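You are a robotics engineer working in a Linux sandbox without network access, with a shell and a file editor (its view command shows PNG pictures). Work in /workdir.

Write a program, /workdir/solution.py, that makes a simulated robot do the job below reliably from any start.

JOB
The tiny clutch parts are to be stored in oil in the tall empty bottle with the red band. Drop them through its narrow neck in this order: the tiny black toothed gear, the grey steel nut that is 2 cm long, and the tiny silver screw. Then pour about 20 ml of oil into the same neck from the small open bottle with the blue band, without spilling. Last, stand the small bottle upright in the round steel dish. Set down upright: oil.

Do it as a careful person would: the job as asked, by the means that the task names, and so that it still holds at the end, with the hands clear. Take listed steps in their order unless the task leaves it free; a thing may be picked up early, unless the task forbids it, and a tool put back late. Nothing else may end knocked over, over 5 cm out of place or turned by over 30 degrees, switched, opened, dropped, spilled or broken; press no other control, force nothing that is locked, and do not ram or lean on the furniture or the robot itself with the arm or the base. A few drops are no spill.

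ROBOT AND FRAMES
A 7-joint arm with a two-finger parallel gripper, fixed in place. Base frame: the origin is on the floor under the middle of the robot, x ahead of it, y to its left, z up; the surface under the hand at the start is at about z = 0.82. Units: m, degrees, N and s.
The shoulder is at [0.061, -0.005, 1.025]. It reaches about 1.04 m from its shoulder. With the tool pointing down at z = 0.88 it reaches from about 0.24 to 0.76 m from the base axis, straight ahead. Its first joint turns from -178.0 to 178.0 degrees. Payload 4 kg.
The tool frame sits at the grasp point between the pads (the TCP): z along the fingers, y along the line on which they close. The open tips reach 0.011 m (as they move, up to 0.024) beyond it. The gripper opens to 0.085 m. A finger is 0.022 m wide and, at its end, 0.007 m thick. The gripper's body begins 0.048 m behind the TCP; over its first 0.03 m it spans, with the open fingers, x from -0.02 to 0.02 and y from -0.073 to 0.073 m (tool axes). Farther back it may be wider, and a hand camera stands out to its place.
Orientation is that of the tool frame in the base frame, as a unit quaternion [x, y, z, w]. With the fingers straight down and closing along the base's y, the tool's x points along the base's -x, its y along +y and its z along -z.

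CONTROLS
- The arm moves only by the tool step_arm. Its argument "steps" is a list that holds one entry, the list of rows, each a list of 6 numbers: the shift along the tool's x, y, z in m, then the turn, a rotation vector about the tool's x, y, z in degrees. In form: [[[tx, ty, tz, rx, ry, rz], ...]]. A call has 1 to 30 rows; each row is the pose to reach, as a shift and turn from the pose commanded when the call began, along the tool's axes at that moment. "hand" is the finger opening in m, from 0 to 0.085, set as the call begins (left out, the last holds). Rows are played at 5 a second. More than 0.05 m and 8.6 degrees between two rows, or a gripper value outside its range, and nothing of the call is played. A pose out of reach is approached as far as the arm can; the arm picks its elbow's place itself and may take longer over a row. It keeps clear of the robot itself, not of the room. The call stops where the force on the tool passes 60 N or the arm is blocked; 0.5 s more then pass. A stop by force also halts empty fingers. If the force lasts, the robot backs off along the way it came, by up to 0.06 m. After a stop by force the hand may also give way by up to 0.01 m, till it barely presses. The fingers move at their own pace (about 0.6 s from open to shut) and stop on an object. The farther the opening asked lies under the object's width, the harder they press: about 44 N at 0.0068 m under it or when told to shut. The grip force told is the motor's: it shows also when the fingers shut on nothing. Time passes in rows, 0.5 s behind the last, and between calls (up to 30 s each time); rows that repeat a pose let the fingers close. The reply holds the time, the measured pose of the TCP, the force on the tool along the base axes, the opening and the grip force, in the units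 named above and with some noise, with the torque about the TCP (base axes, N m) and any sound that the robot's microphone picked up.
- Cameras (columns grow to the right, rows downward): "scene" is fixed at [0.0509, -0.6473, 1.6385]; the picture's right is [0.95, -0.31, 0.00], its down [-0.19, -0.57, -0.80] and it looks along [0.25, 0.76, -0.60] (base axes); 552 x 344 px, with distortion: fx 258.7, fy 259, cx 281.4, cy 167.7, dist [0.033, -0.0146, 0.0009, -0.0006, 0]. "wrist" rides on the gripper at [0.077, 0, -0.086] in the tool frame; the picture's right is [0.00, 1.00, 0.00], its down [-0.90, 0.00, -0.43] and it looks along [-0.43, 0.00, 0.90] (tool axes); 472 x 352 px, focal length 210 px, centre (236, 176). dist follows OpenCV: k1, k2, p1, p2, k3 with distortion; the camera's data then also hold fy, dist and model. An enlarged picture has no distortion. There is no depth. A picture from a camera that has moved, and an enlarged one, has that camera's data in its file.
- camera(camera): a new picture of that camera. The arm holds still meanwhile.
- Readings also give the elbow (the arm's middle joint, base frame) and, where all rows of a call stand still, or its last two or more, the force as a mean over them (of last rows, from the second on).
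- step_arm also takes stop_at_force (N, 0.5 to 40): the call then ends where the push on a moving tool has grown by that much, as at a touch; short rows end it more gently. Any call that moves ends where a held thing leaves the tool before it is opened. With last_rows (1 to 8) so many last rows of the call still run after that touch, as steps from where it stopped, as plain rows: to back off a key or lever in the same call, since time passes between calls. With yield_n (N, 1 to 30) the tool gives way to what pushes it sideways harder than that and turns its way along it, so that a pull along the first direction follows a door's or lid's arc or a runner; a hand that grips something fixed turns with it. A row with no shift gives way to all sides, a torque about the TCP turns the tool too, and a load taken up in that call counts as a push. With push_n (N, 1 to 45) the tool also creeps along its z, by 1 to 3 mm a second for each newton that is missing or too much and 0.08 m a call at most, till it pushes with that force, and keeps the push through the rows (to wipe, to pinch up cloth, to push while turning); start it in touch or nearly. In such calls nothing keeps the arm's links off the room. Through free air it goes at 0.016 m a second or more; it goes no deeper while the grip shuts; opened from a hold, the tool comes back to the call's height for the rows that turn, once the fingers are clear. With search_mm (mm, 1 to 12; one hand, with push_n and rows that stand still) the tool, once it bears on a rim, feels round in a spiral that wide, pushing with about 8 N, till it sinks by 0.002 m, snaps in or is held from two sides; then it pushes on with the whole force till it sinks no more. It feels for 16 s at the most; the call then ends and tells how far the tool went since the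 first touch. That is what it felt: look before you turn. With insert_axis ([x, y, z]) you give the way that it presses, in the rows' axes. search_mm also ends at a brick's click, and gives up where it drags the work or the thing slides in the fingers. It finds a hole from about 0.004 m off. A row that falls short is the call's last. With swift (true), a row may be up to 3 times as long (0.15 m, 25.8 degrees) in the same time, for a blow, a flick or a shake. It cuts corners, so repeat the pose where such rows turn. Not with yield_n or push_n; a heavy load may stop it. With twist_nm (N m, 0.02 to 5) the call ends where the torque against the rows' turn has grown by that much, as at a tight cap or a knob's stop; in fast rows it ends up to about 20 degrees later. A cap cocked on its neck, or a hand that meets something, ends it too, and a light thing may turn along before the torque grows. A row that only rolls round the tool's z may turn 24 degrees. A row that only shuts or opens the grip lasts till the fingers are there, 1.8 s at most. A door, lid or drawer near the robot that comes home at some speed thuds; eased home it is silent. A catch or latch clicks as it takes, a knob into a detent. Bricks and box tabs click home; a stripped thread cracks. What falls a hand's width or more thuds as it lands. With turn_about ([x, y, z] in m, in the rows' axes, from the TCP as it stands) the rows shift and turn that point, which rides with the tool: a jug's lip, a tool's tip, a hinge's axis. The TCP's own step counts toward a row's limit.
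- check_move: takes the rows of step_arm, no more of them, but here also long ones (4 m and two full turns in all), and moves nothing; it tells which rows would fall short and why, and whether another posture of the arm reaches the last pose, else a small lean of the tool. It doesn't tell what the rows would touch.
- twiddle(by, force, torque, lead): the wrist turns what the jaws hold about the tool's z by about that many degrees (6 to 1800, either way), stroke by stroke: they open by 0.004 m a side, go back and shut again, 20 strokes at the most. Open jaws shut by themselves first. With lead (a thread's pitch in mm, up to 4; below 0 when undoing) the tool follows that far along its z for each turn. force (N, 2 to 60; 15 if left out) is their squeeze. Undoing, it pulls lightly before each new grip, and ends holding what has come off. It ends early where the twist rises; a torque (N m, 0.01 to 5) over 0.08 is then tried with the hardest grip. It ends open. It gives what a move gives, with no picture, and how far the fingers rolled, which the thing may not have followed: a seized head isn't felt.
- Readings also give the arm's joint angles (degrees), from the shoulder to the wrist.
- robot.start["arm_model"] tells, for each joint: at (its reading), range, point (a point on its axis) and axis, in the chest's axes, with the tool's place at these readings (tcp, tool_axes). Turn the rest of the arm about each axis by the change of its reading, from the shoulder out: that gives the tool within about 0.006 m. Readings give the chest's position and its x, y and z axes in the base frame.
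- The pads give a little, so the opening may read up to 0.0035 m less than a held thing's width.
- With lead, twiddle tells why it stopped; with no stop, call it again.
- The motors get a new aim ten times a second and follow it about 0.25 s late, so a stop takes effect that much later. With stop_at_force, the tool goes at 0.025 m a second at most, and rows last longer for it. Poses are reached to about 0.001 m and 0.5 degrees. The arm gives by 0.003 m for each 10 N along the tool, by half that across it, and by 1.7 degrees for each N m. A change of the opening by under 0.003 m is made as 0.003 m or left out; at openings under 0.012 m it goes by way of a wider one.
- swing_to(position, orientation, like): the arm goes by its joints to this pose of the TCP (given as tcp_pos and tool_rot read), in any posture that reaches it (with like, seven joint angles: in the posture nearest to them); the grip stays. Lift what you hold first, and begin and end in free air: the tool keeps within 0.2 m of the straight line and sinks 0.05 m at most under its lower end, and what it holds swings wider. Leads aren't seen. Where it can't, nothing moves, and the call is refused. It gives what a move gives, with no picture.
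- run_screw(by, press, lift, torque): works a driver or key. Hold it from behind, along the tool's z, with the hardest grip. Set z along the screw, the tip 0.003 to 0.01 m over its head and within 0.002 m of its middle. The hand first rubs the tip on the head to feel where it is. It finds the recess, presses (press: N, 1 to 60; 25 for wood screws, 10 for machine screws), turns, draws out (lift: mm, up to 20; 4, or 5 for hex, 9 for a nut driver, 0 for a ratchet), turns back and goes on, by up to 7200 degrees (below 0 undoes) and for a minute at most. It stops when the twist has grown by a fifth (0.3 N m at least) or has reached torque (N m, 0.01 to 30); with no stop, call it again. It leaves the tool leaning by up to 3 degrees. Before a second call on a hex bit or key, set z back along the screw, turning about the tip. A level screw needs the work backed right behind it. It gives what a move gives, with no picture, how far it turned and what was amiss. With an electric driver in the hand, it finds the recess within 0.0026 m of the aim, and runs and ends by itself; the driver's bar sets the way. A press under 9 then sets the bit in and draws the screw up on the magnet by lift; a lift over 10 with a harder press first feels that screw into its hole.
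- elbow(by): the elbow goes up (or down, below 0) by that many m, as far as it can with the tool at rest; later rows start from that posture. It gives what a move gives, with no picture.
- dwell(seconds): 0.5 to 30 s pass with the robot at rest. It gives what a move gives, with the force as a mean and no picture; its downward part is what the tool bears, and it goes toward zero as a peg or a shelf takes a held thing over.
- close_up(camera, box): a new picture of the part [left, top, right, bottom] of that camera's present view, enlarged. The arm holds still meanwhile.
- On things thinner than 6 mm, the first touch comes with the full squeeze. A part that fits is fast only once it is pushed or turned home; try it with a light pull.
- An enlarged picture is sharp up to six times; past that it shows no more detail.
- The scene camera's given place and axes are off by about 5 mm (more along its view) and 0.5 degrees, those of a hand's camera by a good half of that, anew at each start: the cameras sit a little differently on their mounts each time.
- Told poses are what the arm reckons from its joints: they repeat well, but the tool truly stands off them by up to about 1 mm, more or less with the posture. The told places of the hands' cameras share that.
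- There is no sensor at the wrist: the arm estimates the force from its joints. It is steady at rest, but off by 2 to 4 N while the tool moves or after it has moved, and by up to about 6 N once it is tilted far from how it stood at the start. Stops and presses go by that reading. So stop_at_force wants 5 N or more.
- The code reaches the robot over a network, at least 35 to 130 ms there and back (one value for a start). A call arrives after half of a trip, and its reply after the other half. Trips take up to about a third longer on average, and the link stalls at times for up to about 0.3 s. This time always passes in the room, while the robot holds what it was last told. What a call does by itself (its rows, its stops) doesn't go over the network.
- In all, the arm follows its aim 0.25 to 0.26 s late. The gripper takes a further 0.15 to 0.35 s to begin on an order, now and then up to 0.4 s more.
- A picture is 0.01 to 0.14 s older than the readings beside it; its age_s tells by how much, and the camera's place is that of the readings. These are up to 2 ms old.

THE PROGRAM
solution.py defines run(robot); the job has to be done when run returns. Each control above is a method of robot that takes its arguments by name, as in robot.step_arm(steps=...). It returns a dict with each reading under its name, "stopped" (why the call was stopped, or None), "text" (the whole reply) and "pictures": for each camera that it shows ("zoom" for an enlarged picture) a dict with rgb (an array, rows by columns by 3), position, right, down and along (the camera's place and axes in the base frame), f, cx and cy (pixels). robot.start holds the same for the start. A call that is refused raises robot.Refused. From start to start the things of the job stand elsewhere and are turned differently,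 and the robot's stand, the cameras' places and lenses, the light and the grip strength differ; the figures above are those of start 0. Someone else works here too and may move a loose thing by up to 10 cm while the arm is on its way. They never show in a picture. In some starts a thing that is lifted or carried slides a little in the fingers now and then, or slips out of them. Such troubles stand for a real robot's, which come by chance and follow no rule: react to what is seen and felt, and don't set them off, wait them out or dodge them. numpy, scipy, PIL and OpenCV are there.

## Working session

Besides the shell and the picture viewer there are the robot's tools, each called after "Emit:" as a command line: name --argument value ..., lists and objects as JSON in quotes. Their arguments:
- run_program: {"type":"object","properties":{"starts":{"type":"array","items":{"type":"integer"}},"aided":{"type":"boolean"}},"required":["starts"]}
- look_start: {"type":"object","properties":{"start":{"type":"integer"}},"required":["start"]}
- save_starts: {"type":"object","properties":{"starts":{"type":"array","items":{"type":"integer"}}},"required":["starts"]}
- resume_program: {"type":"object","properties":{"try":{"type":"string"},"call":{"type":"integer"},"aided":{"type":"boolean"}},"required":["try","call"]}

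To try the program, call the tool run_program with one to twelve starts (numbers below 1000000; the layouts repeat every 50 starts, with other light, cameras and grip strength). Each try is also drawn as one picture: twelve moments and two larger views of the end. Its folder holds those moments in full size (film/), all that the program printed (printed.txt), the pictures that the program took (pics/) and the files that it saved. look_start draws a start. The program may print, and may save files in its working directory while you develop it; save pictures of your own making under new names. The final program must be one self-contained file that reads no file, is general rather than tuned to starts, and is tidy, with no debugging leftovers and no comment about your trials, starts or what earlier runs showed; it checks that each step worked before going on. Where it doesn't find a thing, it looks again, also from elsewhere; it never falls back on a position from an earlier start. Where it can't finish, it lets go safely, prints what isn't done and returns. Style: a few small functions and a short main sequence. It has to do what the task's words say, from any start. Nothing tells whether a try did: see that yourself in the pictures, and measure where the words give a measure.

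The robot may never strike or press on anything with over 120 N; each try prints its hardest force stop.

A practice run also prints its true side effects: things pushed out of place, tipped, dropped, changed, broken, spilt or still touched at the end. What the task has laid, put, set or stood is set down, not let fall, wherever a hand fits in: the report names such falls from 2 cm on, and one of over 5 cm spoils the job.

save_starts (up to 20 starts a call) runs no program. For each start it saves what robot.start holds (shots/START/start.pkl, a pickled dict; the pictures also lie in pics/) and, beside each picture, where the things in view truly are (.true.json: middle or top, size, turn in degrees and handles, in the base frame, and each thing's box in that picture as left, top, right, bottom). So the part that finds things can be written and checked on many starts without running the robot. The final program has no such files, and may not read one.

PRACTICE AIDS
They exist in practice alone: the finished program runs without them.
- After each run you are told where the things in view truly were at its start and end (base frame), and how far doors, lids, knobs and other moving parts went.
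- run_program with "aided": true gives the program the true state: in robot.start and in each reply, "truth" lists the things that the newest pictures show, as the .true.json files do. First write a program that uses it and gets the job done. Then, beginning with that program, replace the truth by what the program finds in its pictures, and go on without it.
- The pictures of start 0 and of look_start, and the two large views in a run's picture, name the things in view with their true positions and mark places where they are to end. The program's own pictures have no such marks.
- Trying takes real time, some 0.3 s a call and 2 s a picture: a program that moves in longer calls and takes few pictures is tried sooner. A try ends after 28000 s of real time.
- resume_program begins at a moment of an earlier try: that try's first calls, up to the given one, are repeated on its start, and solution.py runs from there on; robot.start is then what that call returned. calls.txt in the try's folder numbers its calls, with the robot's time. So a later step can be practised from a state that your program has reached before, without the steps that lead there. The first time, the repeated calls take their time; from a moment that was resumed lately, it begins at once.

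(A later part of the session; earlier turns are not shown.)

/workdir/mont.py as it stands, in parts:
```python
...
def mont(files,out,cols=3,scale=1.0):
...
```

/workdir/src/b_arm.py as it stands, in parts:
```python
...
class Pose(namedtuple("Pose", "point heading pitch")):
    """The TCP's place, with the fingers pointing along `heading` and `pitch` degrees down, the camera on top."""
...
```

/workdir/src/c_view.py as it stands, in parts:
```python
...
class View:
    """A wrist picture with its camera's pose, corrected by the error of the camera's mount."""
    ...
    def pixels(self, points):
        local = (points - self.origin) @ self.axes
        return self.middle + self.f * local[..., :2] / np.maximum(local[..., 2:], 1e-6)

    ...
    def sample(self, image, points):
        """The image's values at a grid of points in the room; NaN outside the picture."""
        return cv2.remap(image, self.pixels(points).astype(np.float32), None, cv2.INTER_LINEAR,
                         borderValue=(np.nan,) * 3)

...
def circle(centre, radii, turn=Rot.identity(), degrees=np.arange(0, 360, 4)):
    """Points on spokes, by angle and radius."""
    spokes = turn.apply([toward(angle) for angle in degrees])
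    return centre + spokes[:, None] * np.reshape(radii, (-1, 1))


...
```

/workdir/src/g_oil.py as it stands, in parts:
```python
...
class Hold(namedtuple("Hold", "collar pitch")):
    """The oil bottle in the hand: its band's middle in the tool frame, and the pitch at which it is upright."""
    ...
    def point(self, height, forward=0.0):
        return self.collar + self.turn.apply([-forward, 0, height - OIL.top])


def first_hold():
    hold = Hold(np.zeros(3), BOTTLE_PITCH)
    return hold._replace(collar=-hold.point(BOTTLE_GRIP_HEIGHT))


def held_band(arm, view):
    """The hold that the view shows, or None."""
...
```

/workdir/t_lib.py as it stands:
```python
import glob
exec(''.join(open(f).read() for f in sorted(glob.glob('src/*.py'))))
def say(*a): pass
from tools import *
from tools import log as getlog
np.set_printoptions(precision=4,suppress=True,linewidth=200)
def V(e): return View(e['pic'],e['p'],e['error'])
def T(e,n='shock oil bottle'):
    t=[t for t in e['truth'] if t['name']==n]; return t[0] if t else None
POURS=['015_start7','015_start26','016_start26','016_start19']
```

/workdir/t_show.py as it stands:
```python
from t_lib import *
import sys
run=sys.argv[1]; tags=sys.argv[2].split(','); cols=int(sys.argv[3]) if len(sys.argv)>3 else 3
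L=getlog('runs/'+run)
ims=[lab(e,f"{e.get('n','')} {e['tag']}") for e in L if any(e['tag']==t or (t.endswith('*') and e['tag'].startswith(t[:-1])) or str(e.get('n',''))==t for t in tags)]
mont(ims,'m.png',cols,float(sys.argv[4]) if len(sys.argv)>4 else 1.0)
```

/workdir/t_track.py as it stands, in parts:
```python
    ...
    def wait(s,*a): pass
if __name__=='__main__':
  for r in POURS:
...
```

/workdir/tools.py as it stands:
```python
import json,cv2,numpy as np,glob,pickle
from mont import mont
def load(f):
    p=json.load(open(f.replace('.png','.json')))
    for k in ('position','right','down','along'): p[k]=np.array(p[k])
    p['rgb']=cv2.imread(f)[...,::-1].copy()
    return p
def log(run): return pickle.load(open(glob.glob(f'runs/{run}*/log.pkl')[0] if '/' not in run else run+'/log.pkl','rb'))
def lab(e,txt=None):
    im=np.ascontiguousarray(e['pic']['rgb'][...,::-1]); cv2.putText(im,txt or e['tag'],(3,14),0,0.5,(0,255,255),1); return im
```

View /workdir/runs/020_start22/film.png

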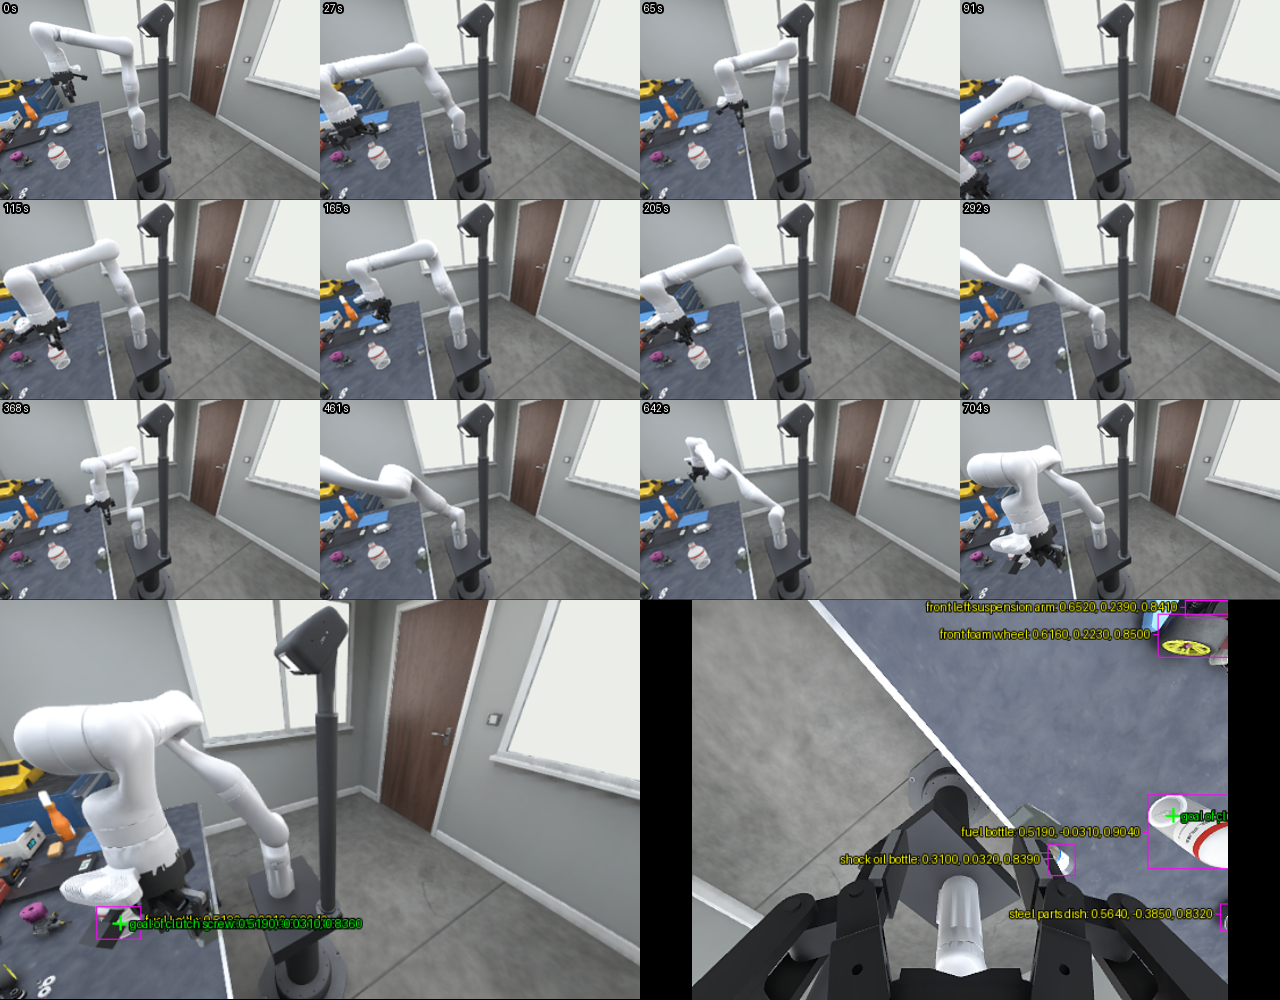

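```bash
cd /workdir && sed -n 160,180p runs/020_start22/calls.txt; python - <<'E'
from t_lib import *
L=getlog('runs/020_start22')
for e in L:
    if 160<e['n']<185: print(e['n'],e['tag'][:30],e['p'],e['width'],np.array(e['joints']),T(e))
E
python t_show.py 020_start22 "164,167,169,176,177" 3 1; grep -h "track.*True" runs/020*/log.txt
```

```text
160 226.1 s step_arm
161 226.2 s close_up
162 233.9 s step_arm
163 235.1 s swing_to
164 237.0 s step_arm
165 237.1 s close_up
166 238.9 s step_arm
167 241.0 s step_arm
168 241.1 s close_up
169 242.6 s step_arm
170 242.8 s close_up
171 244.9 s step_arm
172 246.9 s step_arm
173 248.8 s step_arm
174 250.6 s step_arm
175 252.1 s step_arm
176 256.9 s step_arm
177 256.9 s close_up
178 257.0 s close_up
179 259.4 s step_arm
180 259.4 s close_up
161 sight<find_vessel<take_bottle< [0.2382 0.0042 1.0537] 0.056 [-16.5 -18.2 -11.4 118.9  -3.4  79.    7.7] {'name': 'shock oil bottle', 'centre': [0.314, 0.006, 0.864], 'size': [0.038, 0.038, 0.088], 'yaw': 54.0, 'tilt': 0, 'foot_top_z': [0.82, 0.908]}
165 sight<take_bottle<pour_oil<att [0.3052 0.0504 0.8936] 0.056 [  55.4   32.     1.1  124.9   36.7   67.1 -161.4] {'name': 'shock oil bottle', 'centre': [0.314, 0.006, 0.864], 'size': [0.038, 0.038, 0.088], 'yaw': 54.0, 'tilt': 0, 'foot_top_z': [0.82, 0.908]}
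168 track<take_bottle<pour_oil<att [0.3148 0.0067 0.8549] 0.0364 [  52.7   37.     4.9  131.5   44.6   55.8 -166.9] {'name': 'shock oil bottle', 'centre': [0.315, 0.006, 0.864], 'size': [0.038, 0.038, 0.088], 'yaw': 55.0, 'tilt': 0, 'foot_top_z': [0.82, 0.908]}
170 track<take_bottle<pour_oil<att [0.3142 0.0051 0.8848] 0.0364 [  51.3   31.4    3.7  130.7   42.4   60.6 -162.2] {'name': 'shock oil bottle', 'centre': [0.313, 0.012, 0.877], 'size': [0.038, 0.038, 0.088], 'yaw': 55.0, 'tilt': 16, 'foot_top_z': [0.827, 0.927]}
177 sight<find_vessel<take_bottle< [0.2378 0.0045 1.0534] 0.0564 [ 86.8 -37.   40.3 120.5  23.   89.4 -52. ] {'name': 'shock oil bottle', 'centre': [0.31, 0.032, 0.839], 'size': [0.038, 0.038, 0.088], 'yaw': 11.0, 'tilt': 90, 'foot_top_z': [0.812, 0.866]}
178 sight<find_vessel<take_bottle< [0.2378 0.0045 1.0534] 0.0564 [ 86.8 -37.   40.3 120.5  23.   89.4 -52. ] {'name': 'shock oil bottle', 'centre': [0.31, 0.032, 0.839], 'size': [0.038, 0.038, 0.088], 'yaw': 11.0, 'tilt': 90, 'foot_top_z': [0.812, 0.866]}
180 guesses<search<find_vessel<tak [0.2372 0.0044 1.2136] 0.0564 [ 86.9 -30.8  33.9  90.1  18.6 115.2 -47.4] {'name': 'shock oil bottle', 'centre': [0.31, 0.032, 0.839], 'size': [0.038, 0.038, 0.088], 'yaw': 11.0, 'tilt': 90, 'foot_top_z': [0.812, 0.866]}
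182 guesses<search<find_vessel<tak [ 0.2537 -0.1477  1.2134] 0.0564 [ 59.4 -28.2  50.1  84.3  23.1 113.2 -40.8] {'name': 'shock oil bottle', 'centre': [0.31, 0.032, 0.839], 'size': [0.038, 0.038, 0.088], 'yaw': 11.0, 'tilt': 90, 'foot_top_z': [0.812, 0.866]}
184 guesses<search<find_vessel<tak [0.2553 0.1579 1.2132] 0.0564 [ 95.2 -12.6  41.1  83.6   8.7 105.5 -13.5] {'name': 'shock oil bottle', 'centre': [0.31, 0.032, 0.839], 'size': [0.038, 0.038, 0.088], 'yaw': 11.0, 'tilt': 90, 'foot_top_z': [0.812, 0.866]}
  track 0 [1.008  0.2762 0.2331 0.2244] [ 27.1912  -0.2782 -22.7957] 39.28 90 True tilt 20.06 20
  track 0 [1.0081 0.2192 0.209  0.2085] [ 29.1912  -0.1026 -21.8241] 36.46 90 True tilt -0.1894 3
  track 0 [0.364  0.3048] [  5.1347   0.0251 -22.0918] 27.82 76 True tilt 0.08654 16
  track 0 [1.0079 0.2123 0.2101] [ 30.1221  -0.0776 -21.1494] 32.37 90 True tilt -0.08162 8
  track 0 [1.008  0.215  0.2134 0.2031] [ 29.8361   0.1557 -20.5861] 34.3 90 True tilt 0.0777 6
  track 0 [1.008  0.2043] [ 23.3219  -0.0881 -27.4087] 39.68 90 True tilt 0.3185 0
  track 0 [1.0074 0.221  0.2177] [ 23.5669  -0.0793 -30.0138] 37.32 90 True tilt 0.1107 2
```

View /workdir/m.png

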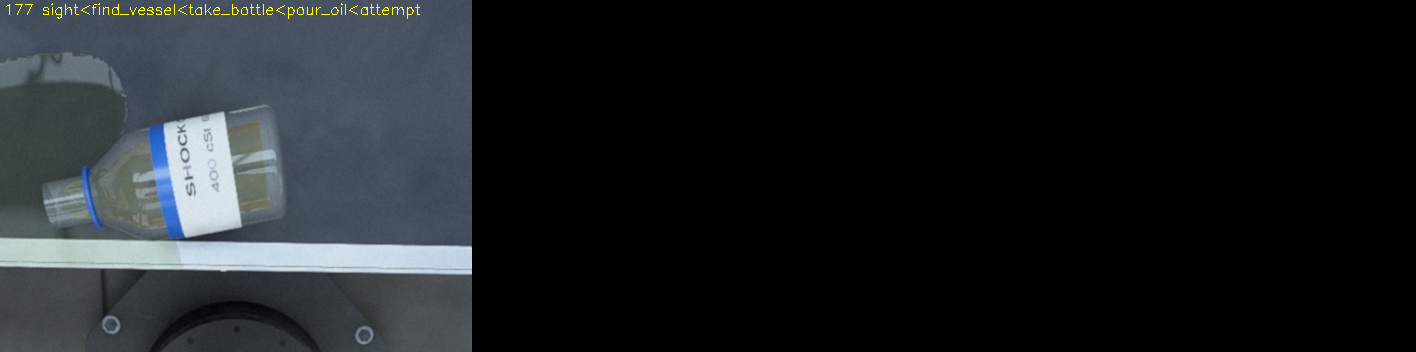

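```bash
cd /workdir && python t_show.py 020_start22 "165,168,170" 3 1; ls runs/020_start22/film
```

```text
00_0s.png
01_27s.png
02_65s.png
03_91s.png
04_115s.png
05_165s.png
06_205s.png
07_292s.png
08_368s.png
09_461s.png
10_642s.png
11_704s.png
```

View /workdir/m.png

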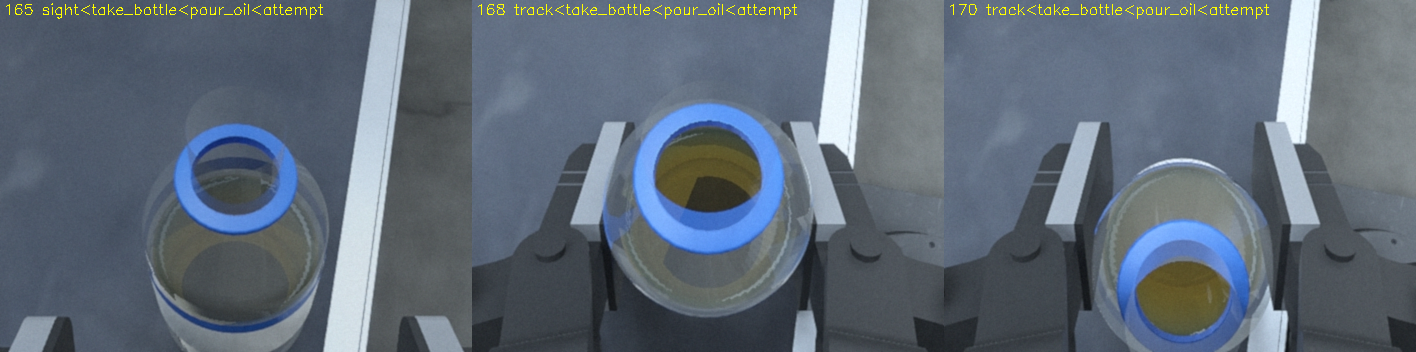

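```bash
cd /workdir; cat > t_lean.py <<'E'
from t_lib import *
import sys,pickle
# collect track views with true axis (from true centre and fitted collar)
out=[]
for r in sorted(glob.glob('runs/01[5-9]*')+glob.glob('runs/02*')):
    try: L=getlog(r)
    except Exception: continue
    hold=first_hold()
    for e in L:
        if not e['tag'].startswith('track') or not T(e) or e.get('error') is None: continue
        v=V(e); t=T(e)
        class A: pass
        a=A(); a.hold=hold; a.pose=Pose(0,0,0)
        def true_tilt(): return 0
        h=held_band(a,v)
        if not h: print('lost',r,e['n']); continue
        hold=h
        c=v.tool.inv().apply(np.array(t['centre'])-v.tcp); d=h.collar-c
        coarse=np.degrees(np.arctan2(-d[2],d[0]))
        z=v.tool.apply([0,0,1]); x=v.tool.apply([1,0,0]); pitch=np.degrees(np.arctan2(-z[2],x[2]))
        tp=min((pitch-t['tilt'],pitch+t['tilt']),key=lambda p:abs(p-coarse))
        out.append(dict(r=r[5:],n=e['n'],v=v,hold=h,true=tp,coarse=coarse,tilt=t['tilt']))
pickle.dump([{**o,'v':(o['v'].picture,o['v'].tcp,[e for e in getlog('runs/'+o['r']) if e['n']==o['n']][0]['error']) if 0 else None} for o in []],open('/tmp/x.pkl','wb'))
data=[dict(o,v=o['v'].__dict__,hold=tuple(o['hold'])) for o in out]
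pickle.dump(data,open('lean_data.pkl','wb')); print(len(data))
import collections
for r in sorted({o['r'] for o in out}):
    os_=[o for o in out if o['r']==r]
    print(r,len(os_),'true',sorted({round(o['true']) for o in os_}),'err',np.round(np.percentile([o['hold'].pitch-o['true'] for o in os_],[0,50,100]),1))
E
python t_lean.py
```

```text
Traceback (most recent call last):
  File "/workdir/t_lean.py", line 15, in <module>
    h=held_band(a,v)
  File "<string>", line 678, in held_band
NameError: name 'true_tilt' is not defined
```

```bash
cd /workdir && sed -i 's/^def say(\*a): pass/def say(*a): pass\ntrue_tilt=miss=nearest=inhand=say/' t_lib.py && python t_lean.py
```

```text
679
018_start0 53 true [39, 40, 41, 42] err [-2.  -0.3  0.4]
019_start21 56 true [39, 40] err [-1.5 -0.5  0.7]
019_start24 49 true [40, 41] err [-1.6 -0.5  0.7]
019_start26 51 true [40, 41] err [-2.  -0.7  1.6]
019_start3 9 true [37, 40, 43] err [-3.5  2.7  2.7]
019_start7 53 true [40] err [-3.5 -1.   0.4]
019_start8 53 true [38, 39, 40, 41] err [-1.8 -0.3  1.2]
020_start1 48 true [39, 40] err [-2.6 -1.3 -0.3]
020_start13 52 true [36, 37, 38, 39, 40, 41] err [-1.5 -0.3  0.7]
020_start15 50 true [40, 41] err [-2.4 -0.9  1.1]
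020_start22 2 true [40, 56] err [-28.1 -14.4  -0.6]
020_start27 53 true [28, 32, 40, 41] err [-2.5 -1.   0.6]
020_start3 46 true [34, 39, 40, 41] err [-2.  -0.3  0.3]
020_start6 52 true [38, 40] err [-1.5 -0.5  0.8]
020_start8 52 true [39, 40, 41] err [-1.6 -0.6  2.5]
```

```bash
cd /workdir && cat > t_lean2.py <<'E'
from t_lib import *
import pickle
D=pickle.load(open('lean_data.pkl','rb'))
for o in D:
    v=View.__new__(View); v.__dict__=o['v']; o['v']=v; o['hold']=Hold(*o['hold'])
def ring(v,hold,h,r,deg):
    return circle(v.tcp+v.tool.apply(hold.point(h)),r,v.tool*hold.turn,deg)
if __name__=='__main__':
    sel=[o for o in D if o['r']=='020_start22']+[o for o in D if o['r']=='019_start3'][1:2]+[o for o in D if o['r']=='020_start27'][3:50:9]+[o for o in D if o['r']=='020_start8'][3:50:20]
    ims=[]
    for o in sel:
        v=o['v']; im=np.ascontiguousarray(v.picture['rgb'][...,::-1]).copy()
        h=o['hold']._replace(pitch=o['true'])
        for hh,r,c in((0.052,0.019,(0,0,255)),(0.088,0.0076,(0,255,0))):
            for p in v.pixels(ring(v,h,hh,[r],range(0,360,12)))[:,0]: cv2.circle(im,tuple(int(round(x)) for x in p),1,c,-1)
        cv2.putText(im,f"{o['r']} {o['n']} tilt {o['tilt']} p {o['true']:.0f}",(3,14),0,0.5,(0,255,255),1); ims.append(im)
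    mont(ims,'m.png',4,0.85)
E
python t_lean2.py
```

```text
(no output)
```

View /workdir/m.png

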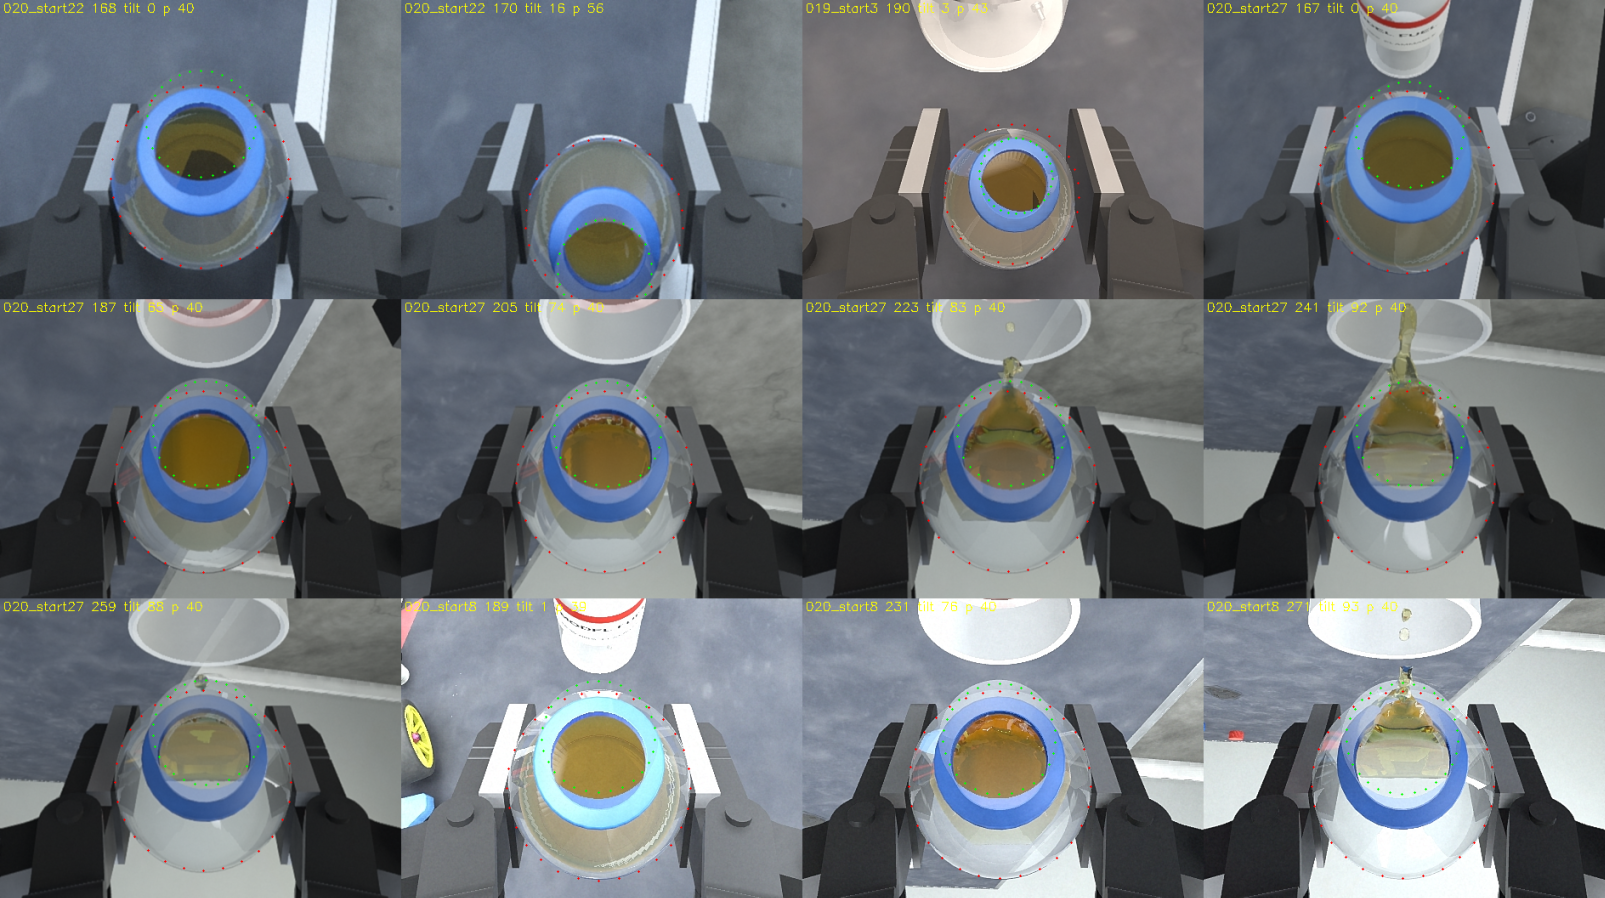

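```bash
cd /workdir && cat > t_lean3.py <<'E'
from t_lean2 import *
P=np.arange(10,80,0.5)
def score(v,hold,img,h,r,deg,dr=0.0003,cap=0.1):
    out=[]
    for p in P:
        s=v.sample(img,ring(v,hold._replace(pitch=p),h,[r-dr,r+dr],deg))
        out.append(np.nan_to_num(np.minimum(np.abs(s[:,0]-s[:,1]).max(-1),cap)).mean())
    return np.array(out)
deg=np.r_[-60:61:4,120:241:4]
sel=D[::3]+[o for o in D if o['r'] in('020_start22','019_start3')]
import collections
res=collections.defaultdict(list)
for o in sel:
    v=o['v']; img=np.log(cv2.GaussianBlur(v.rgb,(0,0),0.8)+30)
    S={(h,r):score(v,o['hold'],img,h,r,deg) for h,r in((0.052,0.019),(0.054,0.0188),(0.088,0.0076),(0.088,0.007))}
    S['both']=S[(0.052,0.019)]+S[(0.088,0.0076)]
    for k,s in S.items(): res[k].append(P[s.argmax()]-o['true'])
for k,e in res.items():
    e=np.array(e); print(k,np.percentile(e,[0,2,10,50,90,98,100]).round(1),(np.abs(e)>4).sum(),len(e),e[-11:].round(0))
E
time python t_lean3.py
```

```text
(0.052, 0.019) [-3.7 -2.1 -0.3  0.4  1.3  4.   9.8] 9 238 [ 0. -4. -2.  4.  4.  4.  4.  4.  4. -0. -2.]
(0.054, 0.0188) [-4.7 -3.1 -1.5 -0.5  0.2  3.   7.8] 3 238 [-1. -5. -3.  3.  3.  3.  3.  3.  3. -1. -1.]
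(0.088, 0.0076) [-20.6   2.    5.3  17.5  20.4  22.5  32.2] 229 238 [ 19.  -2.  -2.   4.   4.   4.   4.   4.   4.  19. -21.]
(0.088, 0.007) [-11.6   3.2   4.   18.   22.8  24.9  34.2] 215 238 [  4.   6.   6.  12.  12.  12.  12.  12.  12.  21. -12.]
both [-4.3 -2.8 -1.5  0.6  2.5  8.7 18.4] 22 238 [ 0. -2. -2.  4.  4.  4.  4.  4.  4. -0. -2.]
real	0m41.077s
user	0m40.027s
sys	0m0.879s
```

```bash
cd /workdir && python - <<'E'
from t_lib import *
for r in sorted(glob.glob('runs/019*')+glob.glob('runs/020*')):
    L=getlog(r); ph={}
    for e in L:
        k='oil' if 0.03<e['width']<0.04 else ('parts' if e['width']<0.02 else ('open' if e['width']<0.06 else 'survey'))
        ph.setdefault(k,[]).append(e['joints'])
    print(r[5:],{k:(int(np.array(j)[:,2].min()),int(np.array(j)[:,2].max())) for k,j in ph.items()}, 'j6',int(max(abs(e['joints'][5]) for e in L)),'j4',int(max(abs(e['joints'][3]) for e in L)))
L=getlog('runs/020_start22')
for e in L:
    if 176<e['n']<262: print(e['n'],e['tag'][:12],e['p'].round(2),np.array(e['joints']).round())
E
grep -n "ended\|short" runs/020_start22/calls.txt | head
```

```text
019_start21 {'survey': (-33, 16), 'parts': (-13, 11), 'open': (-41, 0), 'oil': (-58, 31)} j6 109 j4 131
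019_start24 {'survey': (-19, 17), 'parts': (-23, 12), 'open': (-29, 117), 'oil': (-9, 154)} j6 107 j4 129
019_start26 {'survey': (-18, 7), 'parts': (-16, 6), 'open': (-12, 8), 'oil': (1, 27)} j6 105 j4 130
019_start3 {'survey': (-18, 11), 'parts': (-15, 0), 'open': (-11, 0), 'oil': (3, 9)} j6 106 j4 135
019_start7 {'survey': (-10, 19), 'parts': (-14, 16), 'open': (-59, 2), 'oil': (-64, 5)} j6 111 j4 122
019_start8 {'survey': (-56, 25), 'parts': (-21, 0), 'open': (-33, 1), 'oil': (-17, 31)} j6 114 j4 135
020_start1 {'survey': (-26, 6), 'parts': (-25, -8), 'open': (-30, 0), 'oil': (-8, 9)} j6 106 j4 125
020_start13 {'survey': (-25, 10), 'parts': (-21, 0), 'open': (-16, 38), 'oil': (-49, 12)} j6 106 j4 124
020_start15 {'survey': (-17, 0), 'parts': (-20, 0), 'open': (-10, 112), 'oil': (3, 150)} j6 109 j4 131
020_start22 {'survey': (-21, 10), 'parts': (-27, -5), 'open': (-11, 107), 'oil': (3, 4)} j6 116 j4 131
020_start27 {'survey': (-24, 2), 'parts': (-27, -3), 'open': (-18, -1), 'oil': (-9, 59)} j6 107 j4 116
020_start3 {'survey': (-18, 12), 'parts': (-14, 0), 'open': (-10, 0), 'oil': (-5, 74)} j6 106 j4 136
020_start6 {'survey': (-26, 6), 'parts': (-30, -13), 'open': (-69, -1), 'oil': (-45, 14)} j6 106 j4 130
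020_start8 {'survey': (-19, 12), 'parts': (-13, 3), 'open': (-18, 0), 'oil': (1, 60)} j6 107 j4 135
177 sight<find_v [0.24 0.   1.05] [ 87. -37.  40. 120.  23.  89. -52.]
178 sight<find_v [0.24 0.   1.05] [ 87. -37.  40. 120.  23.  89. -52.]
180 guesses<sear [0.24 0.   1.21] [ 87. -31.  34.  90.  19. 115. -47.]
182 guesses<sear [ 0.25 -0.15  1.21] [ 59. -28.  50.  84.  23. 113. -41.]
184 guesses<sear [0.26 0.16 1.21] [ 95. -13.  41.  84.   9. 106. -14.]
186 guesses<sear [0.44 0.   1.21] [ 50.  17.  73.  66. -17. 108.  19.]
188 guesses<sear [ 0.44 -0.16  1.21] [ 16.  25.  74.  58. -26. 113.  23.]
190 guesses<sear [0.44 0.17 1.21] [ 60.  23.  66.  57. -22. 112.  19.]
192 guesses<sear [ 0.27 -0.33  1.21] [-10.  23.  82.  64. -25. 111.  25.]
194 guesses<sear [0.28 0.34 1.21] [ 93.  18.  58.  60. -16. 109.  16.]
196 guesses<sear [0.65 0.01 1.2 ] [ 12.  42.  58.  22. -45. 114.  10.]
198 guesses<sear [ 0.47 -0.36  1.2 ] [-15.  34.  70.  45. -40. 107.  20.]
200 guesses<sear [0.47 0.37 1.2 ] [ 64.  33.  57.  42. -33. 106.  16.]
202 guesses<sear [ 0.67 -0.18  1.19] [  2.  40.  63.  35. -46.  98.  15.]
204 guesses<sear [0.67 0.19 1.19] [ 34.  40.  58.  33. -43.  98.  13.]
206 guesses<sear [ 0.7  -0.38  1.19] [-22.  48.  58.  19. -52.  90.   8.]
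208 guesses<sear [ 0.29 -0.54  1.2 ] [-51.  41.  67.  28. -49. 113.  14.]
211 guesses<sear [0.29 0.55 1.2 ] [ 77.  41.  49.  22. -38. 113.   9.]
214 guesses<sear [ 0.5  -0.58  1.19] [-38.  46.  64.  29. -53.  88.  13.]
217 guesses<sear [0.5  0.59 1.19] [ 63.  46.  52.  24. -45.  88.   9.]
219 guesses<sear [0.24 0.   1.12] [ 74. -30.  35. 109.  17.  96. -39.]
221 sight<find_v [0.23 0.03 1.05] [ 78. -30.  36. 121.  17.  84. -36.]
222 sight<find_v [0.23 0.03 1.05] [ 78. -30.  36. 121.  17.  84. -36.]
224 guesses<sear [ 0.25 -0.15  1.11] [ 58. -34.  51. 104.  26.  98. -46.]
226 sight<find_v [0.23 0.01 1.05] [ 74. -31.  37. 121.  18.  85. -39.]
227 sight<find_v [0.23 0.01 1.05] [ 74. -31.  37. 121.  18.  85. -39.]
229 sight<find_v [ 0.23 -0.    1.05] [ 72. -32.  36. 121.  18.  86. -41.]
230 sight<find_v [ 0.23 -0.    1.05] [ 72. -32.  36. 121.  18.  86. -41.]
232 guesses<sear [0.25 0.16 1.11] [ 94. -14.  41. 103.  10.  88. -15.]
234 sight<find_v [0.23 0.06 1.05] [ 83. -27.  37. 120.  16.  83. -32.]
235 sight<find_v [0.23 0.06 1.05] [ 83. -27.  37. 120.  16.  83. -32.]
237 sight<find_v [0.23 0.04 1.05] [ 78. -29.  36. 121.  17.  84. -36.]
238 sight<find_v [0.23 0.04 1.05] [ 78. -29.  36. 121.  17.  84. -36.]
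240 guesses<sear [0.44 0.01 1.11] [122. -20. 102.  86.  19.  90. -19.]
242 sight<find_v [0.26 0.04 1.05] [ 81. -25.  43. 118.  17.  81. -31.]
243 sight<find_v [0.26 0.04 1.05] [ 81. -25.  43. 118.  17.  81. -31.]
245 guesses<sear [ 0.45 -0.16  1.11] [110. -27. 107.  79.  25.  93. -23.]
247 guesses<sear [0.44 0.17 1.11] [156. -29. 101.  79.  29.  94. -26.]
249 guesses<sear [ 0.27 -0.33  1.11] [ 70. -20. 108.  84.  19.  90. -18.]
255 sight<find_v [0.24 0.   1.05] [ 94. -41.  40. 120.  25.  92. -58.]
256 sight<find_v [0.24 0.   1.05] [ 94. -41.  40. 120.  25.  92. -58.]
258 guesses<sear [0.24 0.   1.21] [ 92. -33.  34.  90.  20. 116. -52.]
260 guesses<sear [ 0.25 -0.15  1.21] [ 59. -29.  49.  85.  23. 113. -42.]
```

```bash
cd /workdir && python - <<'E'
from t_lib import *
for r in ('020_start15','019_start24','019_start7','020_start3'):
    L=getlog('runs/'+r); last=None; print(r)
    for e in L:
        if 0.03<e['width']<0.06:
            j=np.array(e['joints'])
            if last is None or np.abs(j-last).max()>15: print('  ',e['n'],e['tag'][:22].ljust(22),e['p'].round(2),j.round()); last=j
E
```

```text
020_start15
   167 sight<find_vessel<take [0.24 0.02 1.05] [-11. -18. -10. 119.  -3.  79.   8.]
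   171 sight<take_bottle<pour [0.3  0.07 0.89] [  59.   32.    0.  125.   37.   67. -161.]
   179 sight<find_vessel<pour [0.4  0.17 1.07] [  56.   32.    6.   80.   32.  105. -134.]
   186 track<pour_oil<attempt [0.42 0.06 1.05] [  48.   24.    8.   98.   37.   90. -133.]
   190 sight<pour_oil<attempt [0.42 0.06 0.99] [  25.   11.    9.  105.    9.   65. -102.]
   196 sight<pour_oil<attempt [0.42 0.07 0.98] [  9.  12.  10. 107. -15.  64. -74.]
   225 track<dose<pour_oil<at [0.42 0.07 0.99] [ -1.  15.  11. 106. -29.  71. -58.]
   271 track<level<pour_oil<a [0.42 0.06 1.04] [  48.   24.    8.   98.   37.   90. -133.]
   275 track<level<pour_oil<a [0.4  0.17 1.07] [  55.   32.    5.   79.   33.  105. -135.]
   277 sight<find_vessel<stan [ 0.61 -0.06  1.07] [  20.   52.   15.   42.   35.  109. -111.]
   280 track<stand_in_dish<at [ 0.56 -0.21  0.93] [108. -32. 137. 127.  34. -15.   4.]
   288 sight<find_vessel<stan [ 0.49 -0.18  1.05] [117. -34. 112.  80.  31.  86. -26.]
019_start24
   159 guesses<search<find_ve [0.47 0.3  1.2 ] [ 21.  25. -30.  49.  14.  99.  -8.]
   161 sight<find_vessel<take [0.46 0.29 1.05] [ 20.  29. -28.  70.  14.  84. -10.]
   165 sight<take_bottle<pour [0.48 0.33 0.89] [  46.   31.  -11.  129.  124.   40. -154.]
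   174 sight<pour_oil<attempt [ 0.43 -0.01  1.07] [  36.   31.   18.   82.   28.  102. -131.]
   181 track<pour_oil<attempt [ 0.39 -0.12  1.02] [  28.   25.   21.  103.   34.   83. -132.]
   185 sight<pour_oil<attempt [ 0.39 -0.12  0.99] [   7.   11.   21.  107.    7.   65. -101.]
   188 sight<pour_oil<attempt [ 0.39 -0.11  0.99] [ -2.  10.  22. 108.  -7.  63. -84.]
   196 track<dose<pour_oil<at [ 0.39 -0.11  0.98] [-11.  11.  23. 109. -20.  66. -69.]
   222 track<dose<pour_oil<at [ 0.4  -0.1   0.99] [-20.  14.  24. 108. -32.  73. -53.]
   260 track<level<pour_oil<a [ 0.39 -0.12  1.02] [  28.   25.   21.  103.   34.   83. -131.]
   264 track<level<pour_oil<a [ 0.43 -0.01  1.07] [  36.   31.   19.   82.   28.  102. -131.]
   267 sight<stand_in_dish<at [ 0.6  -0.21  1.07] [  12.   42.   20.   63.   37.   86. -102.]
   271 track<set_down<stand_i [ 0.57 -0.36  0.96] [100. -36. 135. 111.  55.  -3. -20.]
   273 track<set_down<stand_i [ 0.57 -0.36  0.9 ] [112. -39. 154. 113.  50. -16. -16.]
   280 sight<stand_in_dish<at [ 0.51 -0.32  1.05] [116. -44. 117.  59.  38.  95. -22.]
019_start7
   143 guesses<search<find_ve [ 0.39 -0.09  1.21] [-16.   6.  -0.  70.  -0. 105.   0.]
   145 sight<find_vessel<take [ 0.39 -0.09  1.05] [-16.   6.  -0.  99.   0.  75.   0.]
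   149 sight<take_bottle<pour [ 0.49 -0.07  0.89] [  13.   52.    3.   75.   30.   92. -146.]
   157 sight<pour_oil<attempt [0.43 0.02 1.07] [  28.   30.   -3.   82.   34.  106. -140.]
   164 track<pour_oil<attempt [ 0.39 -0.09  1.02] [  17.   24.   -1.  103.   39.   88. -140.]
   168 sight<pour_oil<attempt [ 0.39 -0.09  0.99] [  -6.    9.    0.  108.   10.   65. -105.]
   174 sight<pour_oil<attempt [ 0.4  -0.08  0.98] [-21.  10.   4. 109. -14.  64. -76.]
   199 track<dose<pour_oil<at [ 0.4  -0.08  0.99] [-30.  12.   5. 109. -26.  69. -60.]
   235 track<dose<pour_oil<at [ 0.4  -0.08  1.  ] [-42.  19.   4. 108. -38.  80. -45.]
   251 track<level<pour_oil<a [ 0.39 -0.1   1.02] [  17.   24.   -2.  103.   39.   88. -140.]
   255 track<level<pour_oil<a [0.43 0.02 1.07] [  27.   31.   -4.   82.   34.  107. -140.]
   258 sight<stand_in_dish<at [ 0.6  -0.07  1.07] [  14.   50.    1.   44.   43.  111. -116.]
   262 track<set_down<stand_i [ 0.55 -0.22  0.96] [-87.  41. -65. 119.  34.   2.  14.]
   271 sight<stand_in_dish<at [ 0.48 -0.18  1.05] [-58.  31. -59.  78.  27.  85. -23.]
020_start3
   173 sight<find_vessel<take [0.32 0.16 1.05] [ 20.   0. -11. 105.   0.  75.   1.]
   177 sight<take_bottle<pour [0.34 0.21 0.89] [  78.   29.   -1.  134.   70.   55. -160.]
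   185 sight<find_vessel<pour [0.4  0.32 1.07] [  71.   39.    9.   66.   35.  105. -125.]
   192 track<pour_oil<attempt [0.45 0.22 1.05] [  64.   33.   11.   83.   39.   90. -124.]
   196 sight<pour_oil<attempt [0.45 0.21 0.99] [  38.   22.    4.   90.    9.   70. -100.]
   202 sight<pour_oil<attempt [0.45 0.22 0.98] [ 21.  22.  -0.  91. -13.  68. -79.]
   239 track<dose<pour_oil<at [0.45 0.23 1.  ] [  8.  26.  -4.  90. -28.  75. -63.]
   269 track<level<pour_oil<a [0.45 0.22 1.04] [  64.   33.   11.   84.   38.   90. -123.]
   273 track<level<pour_oil<a [0.4  0.32 1.07] [  72.   40.   10.   65.   34.  105. -124.]
   275 sight<find_vessel<stan [ 0.61 -0.09  1.07] [  25.   40.   20.   67.   37.   85. -104.]
   277 track<stand_in_dish<at [ 0.61 -0.25  0.93] [  30.   47.   67.  116.   62.  -18. -103.]
   279 track<stand_in_dish<at [ 0.61 -0.25  0.87] [ 33.  67.  74. 122.  38. -34. -96.]
   285 sight<find_vessel<stan [ 0.54 -0.22  1.05] [-25.  31.   1.  63.  -1.  86.   1.]
```

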